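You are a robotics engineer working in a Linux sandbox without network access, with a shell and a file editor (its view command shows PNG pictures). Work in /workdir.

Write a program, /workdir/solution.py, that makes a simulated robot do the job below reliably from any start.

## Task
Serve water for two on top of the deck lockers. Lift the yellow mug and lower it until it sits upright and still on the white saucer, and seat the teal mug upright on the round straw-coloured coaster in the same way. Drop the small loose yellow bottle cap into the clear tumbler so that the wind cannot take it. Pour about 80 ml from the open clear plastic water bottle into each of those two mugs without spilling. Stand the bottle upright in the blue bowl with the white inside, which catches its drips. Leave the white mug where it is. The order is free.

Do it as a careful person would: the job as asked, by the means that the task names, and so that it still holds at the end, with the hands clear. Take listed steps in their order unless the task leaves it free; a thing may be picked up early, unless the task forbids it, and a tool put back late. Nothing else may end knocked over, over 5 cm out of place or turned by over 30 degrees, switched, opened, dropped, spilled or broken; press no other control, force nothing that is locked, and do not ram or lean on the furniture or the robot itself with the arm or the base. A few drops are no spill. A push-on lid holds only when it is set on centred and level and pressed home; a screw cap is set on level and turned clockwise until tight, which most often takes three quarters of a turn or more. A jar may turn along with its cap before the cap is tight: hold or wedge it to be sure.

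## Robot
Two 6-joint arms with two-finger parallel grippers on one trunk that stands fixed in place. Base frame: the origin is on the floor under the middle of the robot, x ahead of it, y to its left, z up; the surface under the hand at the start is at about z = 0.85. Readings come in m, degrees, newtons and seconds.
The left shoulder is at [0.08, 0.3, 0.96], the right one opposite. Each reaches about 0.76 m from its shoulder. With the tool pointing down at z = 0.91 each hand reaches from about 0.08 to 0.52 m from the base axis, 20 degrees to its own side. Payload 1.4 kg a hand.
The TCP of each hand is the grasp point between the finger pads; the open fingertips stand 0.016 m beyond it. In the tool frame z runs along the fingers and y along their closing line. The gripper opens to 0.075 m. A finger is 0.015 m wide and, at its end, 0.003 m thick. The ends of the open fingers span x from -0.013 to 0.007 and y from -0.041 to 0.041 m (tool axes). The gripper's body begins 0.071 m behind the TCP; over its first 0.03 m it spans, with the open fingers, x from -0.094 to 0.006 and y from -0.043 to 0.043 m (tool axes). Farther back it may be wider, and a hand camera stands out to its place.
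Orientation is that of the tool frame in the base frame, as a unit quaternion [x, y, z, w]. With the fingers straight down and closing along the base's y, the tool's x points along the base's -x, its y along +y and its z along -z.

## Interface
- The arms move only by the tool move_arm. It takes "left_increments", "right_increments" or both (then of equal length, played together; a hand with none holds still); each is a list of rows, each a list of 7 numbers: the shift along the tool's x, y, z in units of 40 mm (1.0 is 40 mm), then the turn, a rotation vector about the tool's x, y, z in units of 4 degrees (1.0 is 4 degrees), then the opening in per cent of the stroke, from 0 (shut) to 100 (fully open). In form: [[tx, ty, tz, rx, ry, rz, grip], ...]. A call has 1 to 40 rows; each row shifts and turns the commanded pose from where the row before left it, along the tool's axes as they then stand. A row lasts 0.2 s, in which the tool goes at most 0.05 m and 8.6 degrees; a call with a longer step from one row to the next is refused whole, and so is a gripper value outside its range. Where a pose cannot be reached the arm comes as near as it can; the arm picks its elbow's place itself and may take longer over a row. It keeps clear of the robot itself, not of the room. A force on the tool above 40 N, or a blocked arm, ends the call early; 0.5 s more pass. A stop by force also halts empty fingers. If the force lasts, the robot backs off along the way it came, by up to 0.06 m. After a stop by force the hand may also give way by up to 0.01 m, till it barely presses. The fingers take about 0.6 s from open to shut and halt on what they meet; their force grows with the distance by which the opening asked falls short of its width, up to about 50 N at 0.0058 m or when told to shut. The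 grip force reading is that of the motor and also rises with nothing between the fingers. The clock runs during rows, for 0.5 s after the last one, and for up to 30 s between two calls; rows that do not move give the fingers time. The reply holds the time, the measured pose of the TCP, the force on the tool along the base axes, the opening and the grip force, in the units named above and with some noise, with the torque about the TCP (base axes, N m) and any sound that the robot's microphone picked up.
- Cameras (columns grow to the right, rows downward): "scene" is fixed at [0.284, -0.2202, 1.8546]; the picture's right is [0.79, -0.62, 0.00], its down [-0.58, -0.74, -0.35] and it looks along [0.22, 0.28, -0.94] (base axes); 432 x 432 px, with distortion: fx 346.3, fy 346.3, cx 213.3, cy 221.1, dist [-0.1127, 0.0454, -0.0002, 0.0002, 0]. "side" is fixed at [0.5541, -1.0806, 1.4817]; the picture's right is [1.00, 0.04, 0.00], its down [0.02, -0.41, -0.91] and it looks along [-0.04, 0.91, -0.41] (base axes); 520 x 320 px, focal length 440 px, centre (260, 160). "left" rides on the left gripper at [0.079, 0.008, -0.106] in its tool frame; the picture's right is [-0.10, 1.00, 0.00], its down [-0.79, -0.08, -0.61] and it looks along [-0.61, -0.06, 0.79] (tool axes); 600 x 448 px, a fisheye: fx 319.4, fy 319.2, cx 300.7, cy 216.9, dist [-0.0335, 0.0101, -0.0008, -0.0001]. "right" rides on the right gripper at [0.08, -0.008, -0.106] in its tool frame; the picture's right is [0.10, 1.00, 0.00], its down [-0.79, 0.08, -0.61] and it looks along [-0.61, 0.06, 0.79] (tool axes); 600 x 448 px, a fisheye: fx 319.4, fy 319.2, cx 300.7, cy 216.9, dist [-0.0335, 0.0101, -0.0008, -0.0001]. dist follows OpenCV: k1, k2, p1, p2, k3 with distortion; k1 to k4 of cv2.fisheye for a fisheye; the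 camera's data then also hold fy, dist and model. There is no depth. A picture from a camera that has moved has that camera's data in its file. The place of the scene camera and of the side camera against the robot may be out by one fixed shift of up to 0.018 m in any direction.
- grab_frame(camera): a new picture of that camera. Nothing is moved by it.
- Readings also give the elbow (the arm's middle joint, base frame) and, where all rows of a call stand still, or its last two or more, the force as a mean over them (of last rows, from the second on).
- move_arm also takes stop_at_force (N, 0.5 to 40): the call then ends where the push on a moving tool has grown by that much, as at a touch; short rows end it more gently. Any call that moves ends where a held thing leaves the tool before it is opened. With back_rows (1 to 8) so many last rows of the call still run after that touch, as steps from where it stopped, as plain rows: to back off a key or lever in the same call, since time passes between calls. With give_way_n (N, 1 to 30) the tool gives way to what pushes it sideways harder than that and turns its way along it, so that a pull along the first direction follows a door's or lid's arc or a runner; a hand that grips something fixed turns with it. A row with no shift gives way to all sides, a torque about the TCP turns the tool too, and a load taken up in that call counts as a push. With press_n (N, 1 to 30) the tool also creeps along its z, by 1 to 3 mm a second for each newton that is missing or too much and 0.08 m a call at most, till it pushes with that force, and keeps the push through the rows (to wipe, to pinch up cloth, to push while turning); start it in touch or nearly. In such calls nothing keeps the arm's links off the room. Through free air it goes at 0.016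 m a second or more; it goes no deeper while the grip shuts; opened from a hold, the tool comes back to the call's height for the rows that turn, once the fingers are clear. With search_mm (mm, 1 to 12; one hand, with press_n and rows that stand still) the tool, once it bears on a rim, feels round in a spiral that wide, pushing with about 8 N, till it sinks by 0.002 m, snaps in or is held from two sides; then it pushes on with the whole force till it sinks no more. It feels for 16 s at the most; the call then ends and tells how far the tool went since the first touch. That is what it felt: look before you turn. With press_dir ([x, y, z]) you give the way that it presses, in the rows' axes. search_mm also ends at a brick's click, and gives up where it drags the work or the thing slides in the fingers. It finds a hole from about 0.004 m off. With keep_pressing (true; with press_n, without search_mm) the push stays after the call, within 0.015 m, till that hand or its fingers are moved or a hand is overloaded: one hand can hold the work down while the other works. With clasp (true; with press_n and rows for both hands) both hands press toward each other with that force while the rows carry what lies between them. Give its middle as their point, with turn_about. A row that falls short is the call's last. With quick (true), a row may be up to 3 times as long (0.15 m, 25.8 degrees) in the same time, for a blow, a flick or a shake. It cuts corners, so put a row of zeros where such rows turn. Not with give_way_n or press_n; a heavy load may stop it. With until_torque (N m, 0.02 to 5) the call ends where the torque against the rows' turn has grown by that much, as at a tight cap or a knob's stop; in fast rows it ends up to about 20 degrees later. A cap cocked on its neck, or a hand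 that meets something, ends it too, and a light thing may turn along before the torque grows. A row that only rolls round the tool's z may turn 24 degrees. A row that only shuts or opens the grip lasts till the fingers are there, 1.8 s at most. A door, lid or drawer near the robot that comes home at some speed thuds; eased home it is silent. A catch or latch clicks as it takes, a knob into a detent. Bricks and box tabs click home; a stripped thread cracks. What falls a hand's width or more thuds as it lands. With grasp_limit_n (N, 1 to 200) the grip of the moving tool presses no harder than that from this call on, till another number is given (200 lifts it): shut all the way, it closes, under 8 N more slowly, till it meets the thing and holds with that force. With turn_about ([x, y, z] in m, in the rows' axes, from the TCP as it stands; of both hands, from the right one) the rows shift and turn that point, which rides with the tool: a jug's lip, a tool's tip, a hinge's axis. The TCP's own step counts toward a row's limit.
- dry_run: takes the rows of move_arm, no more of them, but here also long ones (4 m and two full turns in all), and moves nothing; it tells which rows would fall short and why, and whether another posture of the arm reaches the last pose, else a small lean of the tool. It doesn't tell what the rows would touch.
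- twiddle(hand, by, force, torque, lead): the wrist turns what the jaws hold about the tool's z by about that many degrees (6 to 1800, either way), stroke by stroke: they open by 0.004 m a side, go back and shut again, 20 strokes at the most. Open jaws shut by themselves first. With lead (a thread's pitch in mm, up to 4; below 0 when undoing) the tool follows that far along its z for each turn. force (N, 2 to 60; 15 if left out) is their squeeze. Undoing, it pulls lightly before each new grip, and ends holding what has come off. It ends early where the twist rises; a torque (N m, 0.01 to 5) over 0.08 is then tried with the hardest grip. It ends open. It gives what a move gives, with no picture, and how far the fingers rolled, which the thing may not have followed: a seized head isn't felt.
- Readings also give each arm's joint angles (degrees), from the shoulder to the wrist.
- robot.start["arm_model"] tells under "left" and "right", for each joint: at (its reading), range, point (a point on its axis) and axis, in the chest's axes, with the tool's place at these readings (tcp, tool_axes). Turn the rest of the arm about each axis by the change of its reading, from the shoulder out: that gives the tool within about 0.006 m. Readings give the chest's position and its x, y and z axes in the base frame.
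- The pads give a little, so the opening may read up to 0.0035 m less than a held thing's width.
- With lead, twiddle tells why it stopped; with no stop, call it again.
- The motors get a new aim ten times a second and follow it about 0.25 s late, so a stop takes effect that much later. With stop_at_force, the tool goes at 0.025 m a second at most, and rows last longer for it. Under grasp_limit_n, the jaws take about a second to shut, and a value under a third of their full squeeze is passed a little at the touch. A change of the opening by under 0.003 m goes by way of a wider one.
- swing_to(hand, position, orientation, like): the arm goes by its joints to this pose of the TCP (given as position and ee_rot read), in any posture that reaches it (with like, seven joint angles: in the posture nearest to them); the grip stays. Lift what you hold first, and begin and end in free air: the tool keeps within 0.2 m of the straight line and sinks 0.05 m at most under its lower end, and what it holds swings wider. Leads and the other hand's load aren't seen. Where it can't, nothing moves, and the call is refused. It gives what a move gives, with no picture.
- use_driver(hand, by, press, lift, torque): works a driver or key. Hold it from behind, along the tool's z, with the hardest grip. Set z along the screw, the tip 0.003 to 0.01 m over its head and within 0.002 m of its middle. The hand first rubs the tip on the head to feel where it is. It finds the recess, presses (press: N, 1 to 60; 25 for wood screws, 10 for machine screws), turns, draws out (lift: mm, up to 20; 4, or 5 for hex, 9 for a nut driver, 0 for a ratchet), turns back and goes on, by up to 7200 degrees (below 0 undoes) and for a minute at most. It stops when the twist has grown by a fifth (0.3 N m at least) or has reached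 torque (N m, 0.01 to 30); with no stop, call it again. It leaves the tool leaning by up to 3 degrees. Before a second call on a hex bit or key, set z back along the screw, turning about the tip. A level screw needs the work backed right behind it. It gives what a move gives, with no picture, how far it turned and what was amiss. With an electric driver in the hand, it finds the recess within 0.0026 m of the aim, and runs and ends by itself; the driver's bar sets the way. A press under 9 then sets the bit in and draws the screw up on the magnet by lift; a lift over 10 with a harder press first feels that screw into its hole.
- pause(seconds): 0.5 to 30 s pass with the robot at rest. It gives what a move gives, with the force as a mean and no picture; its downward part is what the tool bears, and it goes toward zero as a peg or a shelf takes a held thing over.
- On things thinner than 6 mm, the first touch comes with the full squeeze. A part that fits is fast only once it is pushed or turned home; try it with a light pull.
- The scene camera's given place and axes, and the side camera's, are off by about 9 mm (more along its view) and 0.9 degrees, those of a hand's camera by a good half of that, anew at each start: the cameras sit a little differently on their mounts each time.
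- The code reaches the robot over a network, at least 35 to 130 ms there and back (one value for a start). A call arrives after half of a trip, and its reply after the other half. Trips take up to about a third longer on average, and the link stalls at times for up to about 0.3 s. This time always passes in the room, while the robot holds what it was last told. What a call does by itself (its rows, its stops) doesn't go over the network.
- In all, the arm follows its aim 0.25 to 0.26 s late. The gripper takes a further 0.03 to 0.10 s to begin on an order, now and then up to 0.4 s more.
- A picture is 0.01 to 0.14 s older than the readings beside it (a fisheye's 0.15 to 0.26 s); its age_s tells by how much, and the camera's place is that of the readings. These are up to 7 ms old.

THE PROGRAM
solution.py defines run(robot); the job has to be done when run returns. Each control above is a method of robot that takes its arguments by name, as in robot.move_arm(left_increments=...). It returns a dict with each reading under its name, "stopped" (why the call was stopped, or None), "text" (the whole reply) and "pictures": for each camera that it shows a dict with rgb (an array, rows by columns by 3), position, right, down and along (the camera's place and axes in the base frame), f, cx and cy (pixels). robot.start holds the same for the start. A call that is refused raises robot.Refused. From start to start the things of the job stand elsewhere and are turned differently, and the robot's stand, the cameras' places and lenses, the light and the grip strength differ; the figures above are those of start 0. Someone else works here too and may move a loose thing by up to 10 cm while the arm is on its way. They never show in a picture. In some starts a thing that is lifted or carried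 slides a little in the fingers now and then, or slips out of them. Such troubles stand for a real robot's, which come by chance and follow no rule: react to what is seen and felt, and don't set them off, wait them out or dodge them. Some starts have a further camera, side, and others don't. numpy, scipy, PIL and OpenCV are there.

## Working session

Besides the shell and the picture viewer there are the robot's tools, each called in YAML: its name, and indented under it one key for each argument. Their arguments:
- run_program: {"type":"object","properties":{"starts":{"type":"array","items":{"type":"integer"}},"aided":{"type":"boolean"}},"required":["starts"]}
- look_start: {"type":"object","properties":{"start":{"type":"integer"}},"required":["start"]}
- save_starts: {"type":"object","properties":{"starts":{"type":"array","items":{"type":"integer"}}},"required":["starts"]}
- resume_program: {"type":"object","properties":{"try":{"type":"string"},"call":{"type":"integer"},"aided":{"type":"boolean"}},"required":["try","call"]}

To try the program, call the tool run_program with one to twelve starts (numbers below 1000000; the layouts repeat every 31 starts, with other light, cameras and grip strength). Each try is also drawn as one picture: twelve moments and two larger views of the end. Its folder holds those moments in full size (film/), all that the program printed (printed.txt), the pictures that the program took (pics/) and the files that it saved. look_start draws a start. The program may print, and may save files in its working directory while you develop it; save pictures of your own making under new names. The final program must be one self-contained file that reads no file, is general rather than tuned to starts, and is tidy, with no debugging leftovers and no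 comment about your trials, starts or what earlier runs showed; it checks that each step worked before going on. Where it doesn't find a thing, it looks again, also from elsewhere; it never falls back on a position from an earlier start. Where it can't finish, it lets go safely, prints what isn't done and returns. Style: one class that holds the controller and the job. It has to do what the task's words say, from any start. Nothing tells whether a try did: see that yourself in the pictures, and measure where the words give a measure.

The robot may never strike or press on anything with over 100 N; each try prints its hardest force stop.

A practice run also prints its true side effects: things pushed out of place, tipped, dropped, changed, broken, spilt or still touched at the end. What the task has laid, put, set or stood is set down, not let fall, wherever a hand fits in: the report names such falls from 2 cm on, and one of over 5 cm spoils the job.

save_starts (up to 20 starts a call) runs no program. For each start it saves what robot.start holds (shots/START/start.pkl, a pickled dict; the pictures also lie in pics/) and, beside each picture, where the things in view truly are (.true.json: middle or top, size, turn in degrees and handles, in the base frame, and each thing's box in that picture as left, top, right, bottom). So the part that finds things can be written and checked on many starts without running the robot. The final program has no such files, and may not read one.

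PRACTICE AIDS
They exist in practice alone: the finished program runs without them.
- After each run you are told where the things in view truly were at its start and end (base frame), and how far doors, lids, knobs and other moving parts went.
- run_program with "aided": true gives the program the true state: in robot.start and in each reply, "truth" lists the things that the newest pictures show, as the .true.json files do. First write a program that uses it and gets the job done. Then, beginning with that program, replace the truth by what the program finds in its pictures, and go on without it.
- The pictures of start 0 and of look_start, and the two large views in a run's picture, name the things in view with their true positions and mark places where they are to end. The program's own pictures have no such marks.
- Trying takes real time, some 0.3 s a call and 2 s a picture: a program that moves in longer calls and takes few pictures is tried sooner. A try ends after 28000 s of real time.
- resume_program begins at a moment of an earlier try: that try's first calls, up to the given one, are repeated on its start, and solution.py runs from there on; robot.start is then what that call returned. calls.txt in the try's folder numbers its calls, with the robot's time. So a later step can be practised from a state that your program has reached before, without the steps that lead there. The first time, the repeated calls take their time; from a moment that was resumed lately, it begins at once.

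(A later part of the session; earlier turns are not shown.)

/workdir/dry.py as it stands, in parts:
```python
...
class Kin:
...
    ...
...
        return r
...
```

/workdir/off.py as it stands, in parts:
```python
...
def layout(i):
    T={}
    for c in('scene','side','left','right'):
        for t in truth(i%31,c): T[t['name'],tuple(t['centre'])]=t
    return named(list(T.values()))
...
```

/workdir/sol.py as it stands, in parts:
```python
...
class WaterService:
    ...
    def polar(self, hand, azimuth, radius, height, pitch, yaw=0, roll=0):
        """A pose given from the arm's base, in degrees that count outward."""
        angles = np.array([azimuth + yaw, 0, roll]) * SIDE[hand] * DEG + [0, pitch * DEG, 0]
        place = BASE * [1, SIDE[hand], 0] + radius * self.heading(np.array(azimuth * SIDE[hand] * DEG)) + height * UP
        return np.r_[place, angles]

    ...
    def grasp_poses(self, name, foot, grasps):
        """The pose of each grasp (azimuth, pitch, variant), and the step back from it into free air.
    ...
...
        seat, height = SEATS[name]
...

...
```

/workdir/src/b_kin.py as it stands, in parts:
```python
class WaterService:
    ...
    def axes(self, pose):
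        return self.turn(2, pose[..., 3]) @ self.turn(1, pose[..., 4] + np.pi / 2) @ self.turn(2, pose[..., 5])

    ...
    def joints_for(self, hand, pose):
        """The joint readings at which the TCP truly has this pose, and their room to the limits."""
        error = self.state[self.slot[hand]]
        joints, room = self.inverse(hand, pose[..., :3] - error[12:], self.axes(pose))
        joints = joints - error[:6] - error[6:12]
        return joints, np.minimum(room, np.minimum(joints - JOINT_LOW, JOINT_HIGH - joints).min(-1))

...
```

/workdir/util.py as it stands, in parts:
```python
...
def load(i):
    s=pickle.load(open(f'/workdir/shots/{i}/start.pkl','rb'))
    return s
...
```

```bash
        base = lip - 0.213 * (sine * toward + cosine * UP) - 0.012 * (cosine * toward - sine * UP)
        turns = self.turn(2, direction) @ self.turn(1, tilts) @ self.turn(2, -direction)
        return self.carry_poses(load, base, azimuth, turns)

    def plan_pour(self, name, foot, load, count=500):
        """The best pour into a mug at this foot, and a pose from which the left hand can watch it; or None."""
        tilts, spheres = np.array([0, 20, 40, 60, 70, 80, 94]) * DEG, self.hand_spheres(0.06, "bottle", load)
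        here = np.hypot(*(foot - self.foot(name))[:2]) < 0.03
        obstacles = self.obstacles(skip=[name], gone=["bottle"] + [name] * (not here))
        yaws, skews = self.random.uniform(-65, 25, count) * DEG, self.random.uniform(-45, 25, count) * DEG
        azimuths = self.bearing("right", foot) + yaws
        pours = np.c_[azimuths, azimuths + np.pi / 2 + skews, self.random.uniform(0.035, 0.085, count)]
        poses = self.pour_poses(load, foot, pours, tilts)
        farther = np.r_[0.012 * self.heading(self.bearing("right", foot)), 0, 0, 0]
        gaps = self.clearance("right", np.concatenate([poses, poses[:, [0, 4, 6]] + farther], 1), spheres, obstacles)
        gaps = gaps.min(-1)
        merits = 100 * np.minimum(gaps, 0.025) - 25 * pours[:, 2] - 0.6 * skews ** 2 - 0.2 * yaws ** 2
        for best in np.argsort(-merits)[:4]:
            if gaps[best] > 0.01:
                arm = self.arm_spheres("right", poses[best], spheres)[0]
                watch = self.plan_view("left", foot + 0.07 * UP, (50, 56, 64), 0.21, arm, obstacles)
                if watch is not None:
                    return pours[best], watch
        return None

    def plan_view(self, hand, target, elevations, distance, arm, obstacles, count=5000):
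        """A pose whose camera sees the target from about this far and this high (least, best, most), clear of
        and not blinded by the other arm's spheres at each of its poses; or None."""
        draw = self.random.uniform
        elevation, reach = draw(elevations[0], elevations[2], count) * DEG, distance * draw(0.85, 1.5, count)
        azimuth = self.bearing(hand, target) + draw(-1.2, 1.2, count)
        across, up = draw(-0.65, 0.65, count), draw(0.26, 0.44, count)
        sight = self.turn(2, azimuth) @ self.turn(1, elevation + np.pi / 2)
        spin = np.pi / 2 + draw(-2.2, 2.2, count)
        axes = sight @ self.turn(2, spin) @ self.turn(1, -across) @ self.turn(0, -up) @ self.mount[hand][1].T
        eyes = target - reach[:, None] * sight[..., 2]
        poses = self.as_pose(eyes - axes @ self.mount[hand][0], axes)
        usable = np.flatnonzero((self.joints_for(hand, poses)[1] > 2 * DEG) & (poses[:, 4] < 68 * DEG))[:400]
        if not len(usable):
            return None
        poses, eyes = poses[usable], eyes[usable]
        obstacles = obstacles[0], np.concatenate([obstacles[1], arm.reshape(-1, 4) + [0, 0, 0, 0.01]])
        gaps = self.clearance(hand, poses, self.hand_spheres(STROKE), obstacles)
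        line = target + np.linspace(0.3, 1, 10)[:, None] * (eyes - target)[:, None]
        blind = self.gaps(np.concatenate([line, np.full(line.shape[:-1] + (1,), 0.02)], -1), (np.zeros((0, 4)), arm[-1]))
        merits = 40 * np.minimum(gaps, 0.045) + 20 * np.minimum(blind, 0.02) - 10 * np.abs(reach[usable] - distance)
        merits -= 4 * np.abs(elevation[usable] - elevations[1] * DEG) + 0.5 * across[usable] ** 2
        merits[(gaps < 0.02) | (blind < 0)] = -np.inf
        return poses[merits.argmax()] if np.isfinite(merits.max()) else None

    def free_spots(self, name, near):
        """Vacant places amid the things where this one could stand, the nearest first."""
        feet = np.array([self.foot(other) for other in self.known])
        low, high = feet.min(0), feet.max(0)
        spots = self.lattice((low + high) / 2 * [1, 1, 0] + TOP * UP, (high - low)[:2] / 2 - 0.015, 0.025)
        body = np.c_[spots + 0.045 * UP, np.full(len(spots), BODIES[name][0][0])][:, None]
        cylinders, balls = self.obstacles(gone=[name])
        cylinders[:, 3] = 2
        room = self.gaps(body + [0, 0, 0.02, 0], (cylinders, balls))
        order = np.argsort(np.linalg.norm(spots - near, axis=-1) - 4 * np.minimum(room, 0.03))
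        return spots[order][room[order] > 0.012]

E
cat > src/f_move.py <<'E'
    # ------------------------------------------------------------------ moving

    def sag(self, hand, joints):
        """How far each joint gives way, in radians for each newton of load."""
        position, axes = self.forward(hand, joints[..., None, :] + np.r_[np.zeros((1, 6)), 1e-4 * np.eye(6)])
        heights = (position + axes @ self.load_centre[hand])[..., 2]
        return (heights[..., 1:] - heights[..., :1]) / 1e-4 / STIFFNESS

    def play(self, hand, joints, weights=None, **options):
        """Runs through these joint readings, one a row, aiming past them by what the load will sag."""
        joints = np.array(joints)
        weights = np.broadcast_to(self.weight[hand] if weights is None else weights, len(joints))
        aims = joints + self.trim[hand] + self.sag(hand, joints) * weights[:, None]
        rows = []
        for position, axes in zip(*self.forward(hand, np.clip(aims, JOINT_LOW - SPARE, JOINT_HIGH + SPARE))):
            start, turned = self.command[hand]
            shift, turn = (position - start) @ turned, Rotation.from_matrix(turned.T @ axes).as_rotvec()
            parts = int(max(np.linalg.norm(shift) / 0.048, np.linalg.norm(turn) / (8.3 * DEG))) + 1
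            for part in range(parts):
                step = Rotation.from_rotvec(-turn * part / parts).apply(shift / parts)
                rows.append(np.r_[step / 0.04, turn / parts / (4 * DEG), 100 * self.opening[hand] / STROKE].tolist())
            self.command[hand] = position, axes
        self.wanted[hand] = joints[-1]
        for first in range(0, len(rows), 40):
            self.reply = self.robot.move_arm(**{hand + "_increments": rows[first:first + 40]}, **options)
            lost = self.held[hand] and self.reply[hand + "_width"] < GRIPS[self.held[hand]][3][0]
            if lost:
                self.drop_load(hand)
            if self.reply["stopped"] or "out of reach" in self.reply["text"]:
                reason = self.reply["stopped"] or "out of reach"
                self.resume(hand)
                raise RuntimeError(f"the {hand} arm stopped: {reason}")
            if lost:
                raise RuntimeError(f"the {hand} hand lost its load")

    def resume(self, hand):
        """After a stop the robot's own aim is unknown, so this sets a new one where the arm is."""
        self.wanted[hand], self.trim[hand] = self.read_joints(hand), np.zeros(6)
        aim = self.wanted[hand] + self.sag(hand, self.wanted[hand]) * self.weight[hand]
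        position, axes = self.command[hand] = self.forward(hand, np.clip(aim, JOINT_LOW - SPARE, JOINT_HIGH + SPARE))
        self.reply = self.robot.swing_to(hand=hand, position=position.tolist(), like=self.reply[hand + "_joint angles"],
                                         orientation=Rotation.from_matrix(axes).as_quat().tolist())

    def follow(self, hand, poses, speed):
        """Goes along a path of poses at about this speed, starting and stopping gently."""
        lengths = np.r_[0, np.cumsum(np.linalg.norm(np.diff(poses, axis=0) * SCALE, axis=-1))]
        count = int(lengths[-1] / (0.2 * speed)) + 3
        paces = np.minimum(np.minimum(np.arange(count) + 1, count - np.arange(count)), 3)
        stations = np.r_[np.cumsum(paces) / paces.sum(), 1] * lengths[-1]
        joints, room = self.joints_for(hand, np.array([np.interp(stations, lengths, part) for part in poses.T]).T)
        if room[-1] < -SPARE.min():
            raise RuntimeError(f"the {hand} arm cannot reach")
        self.play(hand, joints)

    def glide(self, hand, pose, speed=0.04):
        """A short straight move, corrected until the readings agree with it."""
        self.follow(hand, np.array([self.as_pose(*self.true_frame(hand, self.wanted[hand])), pose]), speed)
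        self.settle(hand)

    def settle(self, hand, tolerance=0.0015):
        joints = self.wanted[hand]
        for _ in range(3):
            misses = joints - self.read_joints(hand)
            if np.linalg.norm(self.forward(hand, joints)[0] - self.reading(hand)[0]) < tolerance:
                break
            self.trim[hand] = np.clip(self.trim[hand] + 0.9 * misses, -0.25 / STIFFNESS - DEG, 0.25 / STIFFNESS + DEG)
            self.play(hand, [joints] * 2)

    def travel(self, hand, goal, short=0.0):
        """Goes to a pose by a free way, or to where so much of the way is left."""
        poses = self.route(hand, goal)
        left = np.r_[np.cumsum(np.linalg.norm(np.diff(poses, axis=0) * SCALE, axis=-1)[::-1])[::-1], 0]
        if short and left[0] < short + 0.04:
            return
        self.trim[hand] = np.zeros(6)
        self.follow(hand, poses[left >= short], 0.2 if self.held[hand] in (None, "cap") else 0.1)

    def sweep(self, hand, pose):
        """Goes to a pose by turning the joints evenly; for moves that keep away from the lockers."""
        start, goal = self.wanted[hand], self.joints_for(hand, pose)[0]
        steps = np.linspace(0, 1, int(np.abs(goal - start).max() / (7 * DEG)) + 3)[1:]
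        self.play(hand, start + np.r_[steps, 1][:, None] * (goal - start))

    def park(self, hand):
        pose = self.polar(hand, *PARKED)
        if not self.held[hand] and np.linalg.norm(self.true_pose(hand)[:3] - pose[:3]) > 0.05:
            self.travel(hand, pose)

    def grip(self, hand, opening, rows=4, **options):
        self.opening[hand] = opening
        self.play(hand, [self.wanted[hand]] * rows, **options)

    def take_load(self, hand, name):
        """From now on the thing is tracked in the tool's axes."""
        position, axes = self.true_frame(hand)
        foot, slot = (self.foot(name) - position) @ axes, self.slot[hand, "load"]
        if name not in MUGS:
            foot[1] = 0
        self.restart((hand, "load"), np.r_[foot, Rotation.from_matrix(axes.T).as_rotvec()], [0.0015] * 3 + [DEG] * 3)
        self.covariance[slot, slot] += self.slide(hand, 0.002, (8 if name in MUGS else 2) * DEG)
        self.load_centre[hand] = foot + axes[2] * BODIES[name][0][1] * 0.45
        self.held[hand] = name
        self.forget(name)

    def drop_load(self, hand):
        """From now on the hand's load is tracked where it stands."""
        name = self.held[hand]
        foot, axes = self.thing_frame(name)
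        if name in self.handle:
            self.handle[name] += np.arctan2(axes[1, 0], axes[0, 0])
        self.held[hand], self.weight[hand] = None, 0.0
        self.put(name, self.resting(name, foot), 0.012)

E
cat > src/g_job.py <<'E'
    # ------------------------------------------------------------------ picking and placing

    def goal_of(self, name):
        """Where the thing's foot is let go of; the cap is dropped from just inside the tumbler's rim."""
        seat, height = SEATS[name]
        if seat not in self.known:
            raise RuntimeError(f"the {seat} was not found")
        return self.foot(seat) + (0.08 if name == "cap" else height) * UP

    def seated(self, name):
        seat = SEATS[name][0]
        return (name in self.known and seat in self.known
                and np.hypot(*(self.foot(name) - self.foot(seat))[:2]) < (0.03 if name == "cap" else 0.014))

    def close_in(self, hand, name, pose_now, cameras):
        """Goes to a pose that depends on where a thing is, looking on the way and on arrival."""
        self.travel(hand, pose_now(), short=0.1)
        self.look(hand, "scene")
        self.travel(hand, pose_now())
        for _ in range(4):
            views = self.look(*cameras)
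            miss = np.linalg.norm((pose_now() - self.true_pose(hand)) * SCALE)
            if name and (self.agreement(views, name) or 0) < 0.35:
                raise RuntimeError(f"the {name} is not where it was")
            if miss < 0.012:
                return self.glide(hand, pose_now())
            if miss < 0.03:
                self.glide(hand, pose_now())
            else:
                self.travel(hand, pose_now())
        raise RuntimeError(f"the {hand} hand does not come to rest")

    def pick(self, name, goal):
        """Takes hold of a thing in a way that suits the goal too, and lifts it.  Gives the hand."""
        if self.holder(name):
            return self.holder(name)
        if name not in self.known:
            raise RuntimeError(f"the {name} was not found")
        merit, hand, grasp = self.plan_grasp(name, goal)
        if merit == -np.inf or self.held[hand]:
            raise RuntimeError(f"no grasp suits the {name}")
        opening, _, _, (least, most), force, weight = GRIPS[name]
        self.park(OTHER[hand])
        self.opening[hand] = opening
        self.close_in(hand, name, lambda: sum(self.grasp_poses(name, self.foot(name), grasp)), [hand])
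        if self.contact_clearance(hand, name, self.foot(name), grasp, self.obstacles(skip=[name])) < -0.004:
            raise RuntimeError(f"something is in the way of the {name}")
        for share in (0.45, 0):
            pose, back = self.grasp_poses(name, self.foot(name), grasp)
            self.glide(hand, pose + share * back)
            if share:
                self.look(hand)
                if np.linalg.norm(self.grasp_poses(name, self.foot(name), grasp)[0] - pose) > 0.012:
                    self.glide(hand, pose + back)
                    raise RuntimeError(f"the {name} has moved")
        self.grip(hand, 0.0, 7, grasp_limit_n=force)
        if not least < self.reply[hand + "_width"] < most:
            self.grip(hand, opening)
            self.glide(hand, pose + back)
            raise RuntimeError(f"the grasp missed the {name}")
        self.take_load(hand, name)
        self.lift(hand, weight + 0.0098 * (self.water.get(name, 0) - (name == "bottle") * sum(self.water.values())))
        return hand

    def lift(self, hand, weight):
        """Takes up the load's weight, raises it clear, and learns the true weight from the sag."""
        name, start = self.held[hand], self.as_pose(*self.true_frame(hand, self.wanted[hand]))
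        foot = self.thing_frame(name)[0]
        shares = np.r_[0, 0, 0, np.linspace(0.15, 1, 6), 1]
        joints = self.joints_for(hand, start + np.outer(shares * self.hover_height(name, foot), np.r_[UP, 0, 0, 0]))[0]
        self.weight[hand] = weight
        self.play(hand, joints, weight * np.minimum(np.arange(1, 11) / 4, 1))
        if name != "cap":
            sag = self.sag(hand, joints[-1])
            misses = joints[-1] + self.trim[hand] - self.read_joints(hand)
            self.weight[hand] += np.clip(misses @ sag / (sag @ sag), -1.5, 1.5)
            self.trim[hand] = np.zeros(6)
            self.play(hand, joints[[-1, -1]])
        self.look(hand)

    def place(self, hand, goal_now):
        """Sets the hand's load down upright at the goal, lets go and backs off."""
        name, cameras = self.held[hand], [hand]
        azimuth, gap = self.plan_placing(hand, goal_now())
        if gap < -0.004:
            raise RuntimeError(f"there is no way to set the {name} down there")
        height = self.hover_height(name, goal_now())

        def pose_at(rise):
            return self.carry_poses(self.load_frame(hand), goal_now() + rise * UP, azimuth)

        if name == "bottle":
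            cameras = [hand, "scene"] + self.watch_placing(hand, goal_now(), pose_at(height))
        self.close_in(hand, None, lambda: pose_at(height), cameras)
        if name == "cap":
            self.glide(hand, pose_at(0))
        else:
            self.glide(hand, pose_at(0.012))
            self.look(*cameras)
            self.glide(hand, pose_at(0.008))
            self.lower(hand, pose_at(-0.002))
            if self.thing_frame(name)[0][2] > goal_now()[2] + 0.009:
                self.lift(hand, self.weight[hand])
                raise RuntimeError(f"the {name} came to rest too high")
        self.let_go(hand)

    def lower(self, hand, pose):
        """Comes down on the support and hands the load's weight over to it."""
        start = self.wanted[hand]
        joints = start + np.minimum(np.arange(1, 13) / 5, 1)[:, None] * (self.joints_for(hand, pose)[0] - start)
        weight, self.weight[hand] = self.weight[hand], 0.0
        self.play(hand, joints, weight * np.clip(np.arange(9, -3, -1) / 6, 0, 1))
        self.weight[hand] = weight

    def let_go(self, hand):
        name = self.held[hand]
        self.drop_load(hand)
        self.wanted[hand], self.trim[hand] = self.read_joints(hand), np.zeros(6)
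        self.grip(hand, GRIPS[name][0] if name != "cap" else 0.039, 5)
        pose = self.true_pose(hand)
        self.follow(hand, np.array([pose, pose + self.grasp_poses(name, pose[:3], pose[3:])[1]]), 0.05)
        self.look(hand, "scene")

    def watch_placing(self, hand, goal, pose):
        """Brings the other hand's camera to bear on the goal, if it can.  Gives the cameras that then see it."""
        other = OTHER[hand]
        poses = np.linspace(self.true_pose(hand), pose, 4)
        arm = self.arm_spheres(hand, poses, self.own_spheres(hand))[0]
        for elevations, distance in (((30, 42, 55), 0.3), ((20, 32, 45), 0.42)):
            watch = self.plan_view(other, goal + 0.09 * UP, elevations, distance, arm, self.obstacles())
            if watch is not None and not self.held[other]:
                self.travel(other, watch)
                return [other]
        self.park(other)
        return []

    def seat(self, name):
        """Brings a thing to where it is to end."""
        if not self.seated(name):
            self.place(self.pick(name, self.goal_of(name)), lambda: self.goal_of(name))
            if not self.seated(name):
                raise RuntimeError(f"the {name} is not in its place")

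    def set_aside(self, hand):
        """Puts the hand's load down on the nearest free spot."""
        name = self.held[hand]
        for spot in self.free_spots(name, self.thing_frame(name)[0])[:40]:
            if self.plan_placing(hand, spot)[1] > 0.004:
                return self.place(hand, lambda: spot)
        raise RuntimeError(f"there is no free spot for the {name}")

    # ------------------------------------------------------------------ pouring

    def prepare(self, name):
        """Brings an empty mug to where the bottle can be poured into it: its seat if that will do."""
        if self.water[name] > SERVING - 12:
            return
        if name not in self.known and not self.holder(name):
            raise RuntimeError(f"the {name} was not found")
        if self.holder(name):
            self.set_aside(self.holder(name))
        pose = self.grasp_poses("bottle", np.zeros(3), np.array([0, GRIPS["bottle"][2] * DEG, 0]))[0]
        load = -pose[:3] @ self.axes(pose), self.axes(pose).T
        if not self.seated(name) and self.plan_pour(name, self.goal_of(name), load):
            return self.seat(name)
        if self.plan_pour(name, self.foot(name), load):
            return
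        for spot in self.free_spots(name, np.array([0.55, 0.05, TOP]))[:25]:
            if self.plan_pour(name, spot, load) and self.plan_grasp(name, spot, 500)[0] > -np.inf:
                return self.place(self.pick(name, spot), lambda: spot)
        raise RuntimeError(f"there is no place to fill the {name}")

    def measure(self, view, name):
        """Millilitres in a mug, from where its far wall turns bluer."""
        foot, heights = self.foot(name), np.arange(-0.002, 0.07, 0.0005)
        away = np.arctan2(*(foot - view["eye"])[1::-1]) + np.linspace(-45, 45, 31) * DEG
        points = foot + MUG_BORE * self.heading(away)[:, None] + heights[:, None] * UP
        rays = view["eye"] - points
        crossings = points + rays * (0.088 - heights[:, None]) / rays[..., 2:] - foot
        colours = self.sample(cv2.GaussianBlur(view["image"], (0, 0), 0.8), self.project(view, points), 0) + 4
        blue = np.log(colours[..., 2] / colours[..., 0])
        shows = np.hypot(crossings[..., 0], crossings[..., 1]) < MUG_BORE - 0.002
        steps = np.median(np.where(shows[:, :-12], blue[:, :-12] - blue[:, 12:], 0), axis=0)
        if steps.max() < 0.04:
            return 0.0
        weights = np.maximum(steps - 0.6 * steps.max(), 0) * (np.abs(np.arange(len(steps)) - steps.argmax()) < 10)
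        return max(0.0, (heights[6:-6] @ weights / weights.sum() - MUG_FLOOR) * np.pi * MUG_BORE ** 2 * 1e6)

    def tilt(self, name, pour, tilts):
        """Tilts the bottle through these angles, one a row, with its lip on the way to or over the mug."""
        poses = self.pour_poses(self.load_frame("right"), self.foot(name), pour, np.array(tilts))
        joints, room = self.joints_for("right", poses)
        if room.min() < -SPARE.min():
            raise RuntimeError("the pour is out of reach")
        self.play("right", joints)

    def fill(self, name):
        """Pours a serving into a mug while the left hand's camera watches the water rise."""
        if self.water[name] > SERVING - 12:
            return
        if name not in self.known:
            raise RuntimeError(f"the {name} was not found")
        self.pick("bottle", self.goal_of("bottle"))
        plan = self.plan_pour(name, self.foot(name), self.load_frame("right"), 1200)
        if not plan:
            raise RuntimeError(f"the bottle does not reach the {name}")
        pour, watch = plan

        def upright():
            return self.pour_poses(self.load_frame("right"), self.foot(name), pour, np.zeros(1))[0]

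        planned = self.foot(name)
        self.opening["left"] = STROKE
        self.travel("right", upright(), short=0.1)
        self.travel("left", watch)
        self.look("left", "scene")
        self.travel("right", upright())
        self.settle("right", 0.004)
        views = self.look("left", "right")
        if np.linalg.norm(self.foot(name) - planned) > 0.025 or (self.agreement(views[:1], name) or 0) < 0.35:
            raise RuntimeError(f"the {name} has moved")
        self.tilt(name, pour, DRY_TILT * np.sin(np.linspace(0.03, 1, 24) * np.pi / 2) ** 2)
        try:
            self.pour(name, pour)
        finally:
            if self.held["right"]:
                self.tilt(name, pour, DRY_TILT * np.cos(np.linspace(0, 1, 20) * np.pi / 2) ** 2)
        if self.water[name] < SERVING - 12:
            raise RuntimeError(f"the {name} holds too little")

    def pour(self, name, pour):
        planned = self.foot(name)
        for _ in range(2):
            self.settle("right")
            views = self.look("right", "left")
            if np.linalg.norm(self.foot(name) - planned) > 0.015 or (self.agreement(views[1:], name) or 0) < 0.35:
                raise RuntimeError(f"the {name} has moved")
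            self.tilt(name, pour, [DRY_TILT] * 3)
        self.settle("right")
        for _ in range(3):
            self.trickle(name, pour)
            self.tilt(name, pour, [DRY_TILT] * 6)
            before, self.water[name] = self.water[name], self.measure(self.look("left")[0], name)
            self.weight["right"] -= 0.0098 * (self.water[name] - before)
            if self.water[name] > SERVING - 7:
                break

    def trickle(self, name, pour):
        """Tilts on by small steps, and back when the serving is about to be reached."""
        tilt = max(DRY_TILT, self.onset - 5 * DEG)
        self.tilt(name, pour, np.r_[np.linspace(DRY_TILT, tilt, 8), tilt, tilt])
        start = volume = self.water[name]
        clock, rate = self.reply["t"], 0.0
        while tilt < 100 * DEG and volume + 1.6 * rate < SERVING:
            if rate < np.clip((SERVING - volume) / 4, 3, 9):
                tilt += (1.0 if volume < start + 8 else 0.6) * DEG
            else:
                tilt += 0.05 * DEG
            self.tilt(name, pour, [tilt] * 2)
            self.settle("right", 0.005)
            level = max(volume, self.measure(self.snap("left"), name))
            rate = 0.4 * rate + 0.6 * min((level - volume) / (self.reply["t"] - clock), 20)
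            volume, clock = level, self.reply["t"]
        self.onset = tilt
        wait = int(np.clip(((SERVING - volume) / max(rate, 1) - 0.8) / 0.2, 0, 4))
        self.tilt(name, pour, np.r_[[tilt] * wait, np.linspace(tilt, DRY_TILT, 6)[1:]])

    # ------------------------------------------------------------------ the job

    def wake(self):
        """Backs the hands away from the lockers and finds how their cameras sit."""
        for hand in SIDE:
            self.sweep(hand, self.polar(hand, 0, 0.22, 0.97, 90))
            for azimuth in (20, 35, 50):
                self.sweep(hand, self.polar(hand, azimuth, 0.38, 1.12, -3, yaw=-20))
                if self.calibrate_mount(self.snap(hand)):
                    break
            self.sweep(hand, self.polar(hand, *PARKED))

    def survey(self):
        """Finds the things in the fixed cameras' pictures and in those of the hands, from place after place."""
        views = [self.snap(camera) for camera in self.fixed]
        for name in PLAIN:
            if name not in self.known:
                self.locate(name, views[:1], least=0.36)
        for view in views:
            self.absorb(view)
        for lookouts in LOOKOUTS:
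            for hand in SIDE:
                if hand in lookouts and not self.held[hand]:
                    self.travel(hand, self.polar(hand, *lookouts[hand]))
            pictures = self.look(*SIDE)[:2] + views
            for view in pictures:
                self.place_camera(view)
            for name in OUTLINES:
                if not self.holder(name) and (name not in self.known or (self.agreement(pictures, name) or 0) < 0.3):
                    self.forget(name)
                    self.locate(name, pictures)
            for name in set(MUGS) & set(self.known):
                for view in pictures:
                    self.vote_handle(view, name)
            if len(self.known + self.loads()) == len(OUTLINES):
                break
            for hand in SIDE:
                self.park(hand)

    def recover(self):
        """Clears the view after a mishap and looks at everything anew."""
        for hand in SIDE:
            if not self.held[hand]:
                self.grip(hand, max(self.opening[hand], 0.04))
                self.park(hand)
        self.survey()

    def attempt(self, step, *arguments):
        """Tries a step a few times.  If it keeps failing, whatever is held is put down."""
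        for _ in range(4):
            try:
                return step(*arguments)
            except (RuntimeError, self.robot.Refused) as trouble:
                print(f"{self.reply['t']:.0f} s: {trouble}")
            try:
                self.recover()
            except (RuntimeError, self.robot.Refused) as trouble:
                print(f"{self.reply['t']:.0f} s: {trouble}")

    def undone(self):
        return ([f"the {name} is not on or in the {seat}" for name, (seat, _) in SEATS.items() if not self.seated(name)]
                + [f"the {name} holds {volume:.0f} ml" for name, volume in self.water.items()
                   if abs(volume - SERVING) > 12])

    def serve(self):
        self.wake()
        self.attempt(self.survey)
        for _ in range(2):
            self.attempt(self.seat, "cap")
            for step in (self.prepare, self.fill):
                for name in self.water:
                    self.attempt(step, name)
            for name in ("bottle", "teal mug", "yellow mug"):
                self.attempt(self.seat, name)
            for hand in SIDE:
                if self.held[hand]:
                    self.attempt(self.set_aside, hand)
                self.attempt(self.park, hand)
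            self.look(*self.fixed)
            if not self.undone():
                break
        print("Not done: " + "; ".join(self.undone()) if self.undone() else "Water is served.")


def run(robot):
    WaterService(robot).serve()
E
python - <<'E'
s=open('/workdir/src/a_const.py').read()
s=s.replace('''SIDE = {"left": 1, "right": -1}
''','''SIDE = {"left": 1, "right": -1}
OTHER = {"left": "right", "right": "left"}
SCALE = np.array([1, 1, 1, 0.25, 0.25, 0.25])
''')
s=s.replace('''JOINT_LOW = np.array([-120, -60, 16, -87, -87, -117]) * DEG
JOINT_HIGH = np.array([120, 110, 170, 87, 87, 117]) * DEG
''','''JOINT_LOW = np.array([-120, -60, 21, -79, -82, -112]) * DEG
JOINT_HIGH = np.array([120, 110, 168, 84, 82, 112]) * DEG
SPARE = np.array([4, 4, 4, 9, 6, 6]) * DEG
''').replace("JOINT_HIGH = np.array([120, 110, 168, 84, 82, 112])","JOINT_HIGH = np.array([120, 110, 168, 79, 82, 112])")
s=s.replace('''STROKE = 0.075
''','''STROKE = 0.075
APEX = np.array([0.003, 0.0, 0.016])

# Places for a hand: azimuth and radius from its arm's base, height, pitch, and perhaps yaw and roll.
PARKED = (55, 0.3, 1.1, 60)
LOOKOUTS = [{"left": (-10, 0.3, 1.12, 66), "right": (-10, 0.3, 1.12, 66)}, {"left": (-30, 0.4, 1.13, 55)},
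            {"right": (-30, 0.4, 1.13, 55)}, {"left": (0, 0.45, 1.16, 45, 0, -90), "right": (0, 0.45, 1.16, 45, 0, -90)}]
''')
s+='''PLAIN = ("bowl", "saucer", "yellow mug", "teal mug", "coaster", "cap")

# Grasps: opening, range of pitch and best pitch (degrees), range of the width when held, force, weight.
MUG_GRIP = (0.04, (15, 62), 62, (0.0008, 0.02), 200, 2.5)
GRIPS = {"cap": (0.055, (45, 70), 66, (0.02, 0.036), 15, 0.0), "teal mug": MUG_GRIP, "yellow mug": MUG_GRIP,
         "bottle": (STROKE, (4, 20), 10, (0.05, 0.068), 45, 4.6)}

# Pouring: millilitres to a mug, a tilt at which nothing flows, and a mug's inner radius and floor.
SERVING, DRY_TILT = 80.0, 66 * DEG
MUG_BORE, MUG_FLOOR = 0.0345, 0.007
'''
open('/workdir/src/a_const.py','w').write(s)
s=open('/workdir/src/b_kin.py').read()
s=s.replace('''        self.weight = {hand: 0.0 for hand in SIDE}
''','''        self.weight = {hand: 0.0 for hand in SIDE}
        self.load_centre = {hand: np.zeros(3) for hand in SIDE}
        self.wanted = {hand: self.read_joints(hand) for hand in SIDE}
        self.water = {"teal mug": 0.0, "yellow mug": 0.0}
        self.onset = DRY_TILT
''')
open('/workdir/src/b_kin.py','w').write(s)
E
python mk.py
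cat > dry.py <<'E'
"""kinematic dry test of the planner on all layouts"""
import sys,time,traceback
from off import *
class Kin:
    class Refused(Exception): pass
    def __init__(s,start): s.start=start;s.r=dict(start);s.t=0;s.rows=0
    def move_arm(s,**k):
        for h in SIDE:
            if h+'_increments' in k:
                p=np.array(s.r[h+'_position']);R=Rotation.from_quat(s.r[h+'_ee_rot'])
                for row in k[h+'_increments']:
                    assert np.linalg.norm(row[:3])*.04<.05 and np.linalg.norm(row[3:6])*4<8.6
                    p=p+R.apply(np.array(row[:3])*.04);R=R*Rotation.from_rotvec(np.radians(row[3:6])*4);s.t+=.2
                s.t+=.6;wd=row[6]*.00075
                if wd==0: wd={200:.006,15:.029,45:.06}[s.lim[h] if 'grasp_limit_n' not in k else k['grasp_limit_n']]
                if 'grasp_limit_n' in k:s.lim[h]=k['grasp_limit_n']
                s.r=dict(s.r,**{h+'_position':p,h+'_ee_rot':R.as_quat(),h+'_width':wd,'t':s.t,'stopped':None,'text':''})
        return s.r
    lim={}
class Dry(WaterService):
    def sag(s,h,j): return 0*j+1e-9
    def snap(s,c): return {'camera':c}
    def calibrate_mount(s,v): return True
    def look(s,*c): return [{}]*len(c)
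    def agreement(s,v,n): return 1
    def survey(s):
        if not s.known:
            for n in s.W: s.put(n,s.W[n])
            s.handle=dict(s.Y)
        for h in SIDE:
            if not s.held[h]: s.travel(h,s.polar(h,*LOOKOUTS[0][h]))
    def trickle(s,n,p): s.tilt(n,p,np.radians([70,80,90]))
    def measure(s,v,n): return 80
    def pick(s,n,g):
        if s.holder(n): return s.holder(n)
        h=super().pick(n,g);p=s.true_pose(h);s.log.append(f'{n[:3]}:{h[0]} p{np.degrees(p[4]):.0f}');return h
    def place(s,h,g):
        n=s.held[h];super().place(h,g)
        if not s.seated(n): s.log.append('@%.2f,%.2f'%tuple(s.foot(n)[:2]))
    def route(s,h,g):
        P=super().route(h,g);G=s.clearance(h,P,s.own_spheres(h),s.obstacles(h));s.gap=min(s.gap,G[20:60].min())
        if s.held[h] not in(None,'cap'): s.high=max(s.high,(P[:,:3]+s.axes(P)@s.load_frame(h)[0])[:,2].max()-TOP)
        return P
    def plan_pour(s,n,f,l,count=500):
        r=super().plan_pour(n,f,l,count)
        if count>500 and r: s.log.append('pour(%.0f,%.0f,%.0fmm)'%(np.degrees(r[0][0]-s.bearing('right',f)),np.degrees(r[0][1]-r[0][0])-90,r[0][2]*1000))
        return r
if __name__=='__main__':
  for i in map(int,sys.argv[1:]):
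    w=Dry(Kin(load(i)));w.W,w.Y=layout(i);w.log=[];w.gap=1;w.high=0;t0=time.time()
    try: w.serve()
    except Exception: traceback.print_exc()
    print(i,' '.join(w.log),'gap %.0f high %.0f'%(w.gap*1000,w.high*1000),'sim %.0f cpu %.0f'%(w.robot.t,time.time()-t0),flush=True)
E
OMP_NUM_THREADS=1 python dry.py 0 1
```

```text
20 s: the left arm has no free way
22 s: the left arm has no free way
22 s: the left arm has no free way
25 s: the left arm has no free way
25 s: the left arm has no free way
28 s: the left arm has no free way
28 s: the left arm has no free way
31 s: the left arm has no free way
Water is served.
0 cap:l p66 yel:l p61 @0.55,0.06 bot:r p10 pour(-32,1,35mm) pour(23,1,60mm) tea:r p41 yel:l p41 gap 27 high 92 sim 262 cpu 20
20 s: the left arm has no free way
22 s: the left arm has no free way
22 s: the left arm has no free way
25 s: the left arm has no free way
25 s: the left arm has no free way
28 s: the left arm has no free way
28 s: the left arm has no free way
31 s: the left arm has no free way
Water is served.
1 cap:l p67 yel:l p27 @0.63,-0.04 bot:r p10 pour(-38,-27,35mm) pour(-33,-19,75mm) tea:r p20 yel:l p30 gap 26 high 136 sim 266 cpu 19
```

```bash
cd /workdir; cat > t11.py <<'E'
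from dry import *
w=Dry(Kin(load(0)));w.W,w.Y=layout(0);w.log=[];w.gap=1;w.high=0
for lk in LOOKOUTS+[{'left':PARKED}]:
    for h,p in lk.items():
        j,r=w.joints_for(h,w.polar(h,*p));print(h,p,np.degrees(j),np.degrees(r))
for i in (0,1,5,12):
  w=Dry(Kin(load(i)));w.W,w.Y=layout(i)
  for n in w.W: w.put(n,w.W[n])
  w.handle=dict(w.Y)
  pose = w.grasp_poses("bottle", np.zeros(3), np.array([0, GRIPS["bottle"][2] * DEG, 0]))[0]
  ld = -pose[:3] @ w.axes(pose), w.axes(pose).T
  pv=w.plan_view
  def pv2(*a):
    r=pv(*a);print('   view',r if r is None else (r[:3]*100,np.degrees(r[3:])));return r
  w.plan_view=pv2
  for n in('teal mug','yellow mug'):
    print(i,n);print(w.plan_pour(n,w.goal_of(n),ld) is not None)
E
python t11.py
```

```text
left (-10, 0.3, 1.12, 66) [-10.    1.8  69.9  84.2   0.   -0. ] -5.209946919204573
right (-10, 0.3, 1.12, 66) [10.   1.8 69.9 84.2 -0.   0. ] -5.209946919204573
left (-30, 0.4, 1.13, 55) [-30.   14.5  56.5  74.   -0.    0. ] 5.00267133919553
right (-30, 0.4, 1.13, 55) [30.  14.5 56.5 74.   0.  -0. ] 5.00267133919553
left (0, 0.45, 1.16, 45, 0, -90) [  7.5   7.7  70.5  57.   -5.3 -84.7] 22.02390735207067
right (0, 0.45, 1.16, 45, 0, -90) [-7.5  7.7 70.5 57.   5.3 84.7] 22.02390735207067
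left (55, 0.3, 1.1, 60) [55.  -6.5 85.  71.5 -0.   0. ] 7.453721422486501
0 teal mug
   view None
   view None
   view (array([ 62.1,   9.2, 108.2]), array([ -62.6,   31.7, -132.7]))
True
0 yellow mug
False
1 teal mug
   view None
   view None
   view None
   view None
False
1 yellow mug
False
5 teal mug
   view None
   view None
   view (array([ 65.5,  -7.3, 109.9]), array([ -38.1,   20.9, -113.4]))
True
5 yellow mug
False
12 teal mug
   view (array([ 68.6,   1.9, 100.7]), array([ -44.8,   25.2, -121.2]))
True
12 yellow mug
False
```

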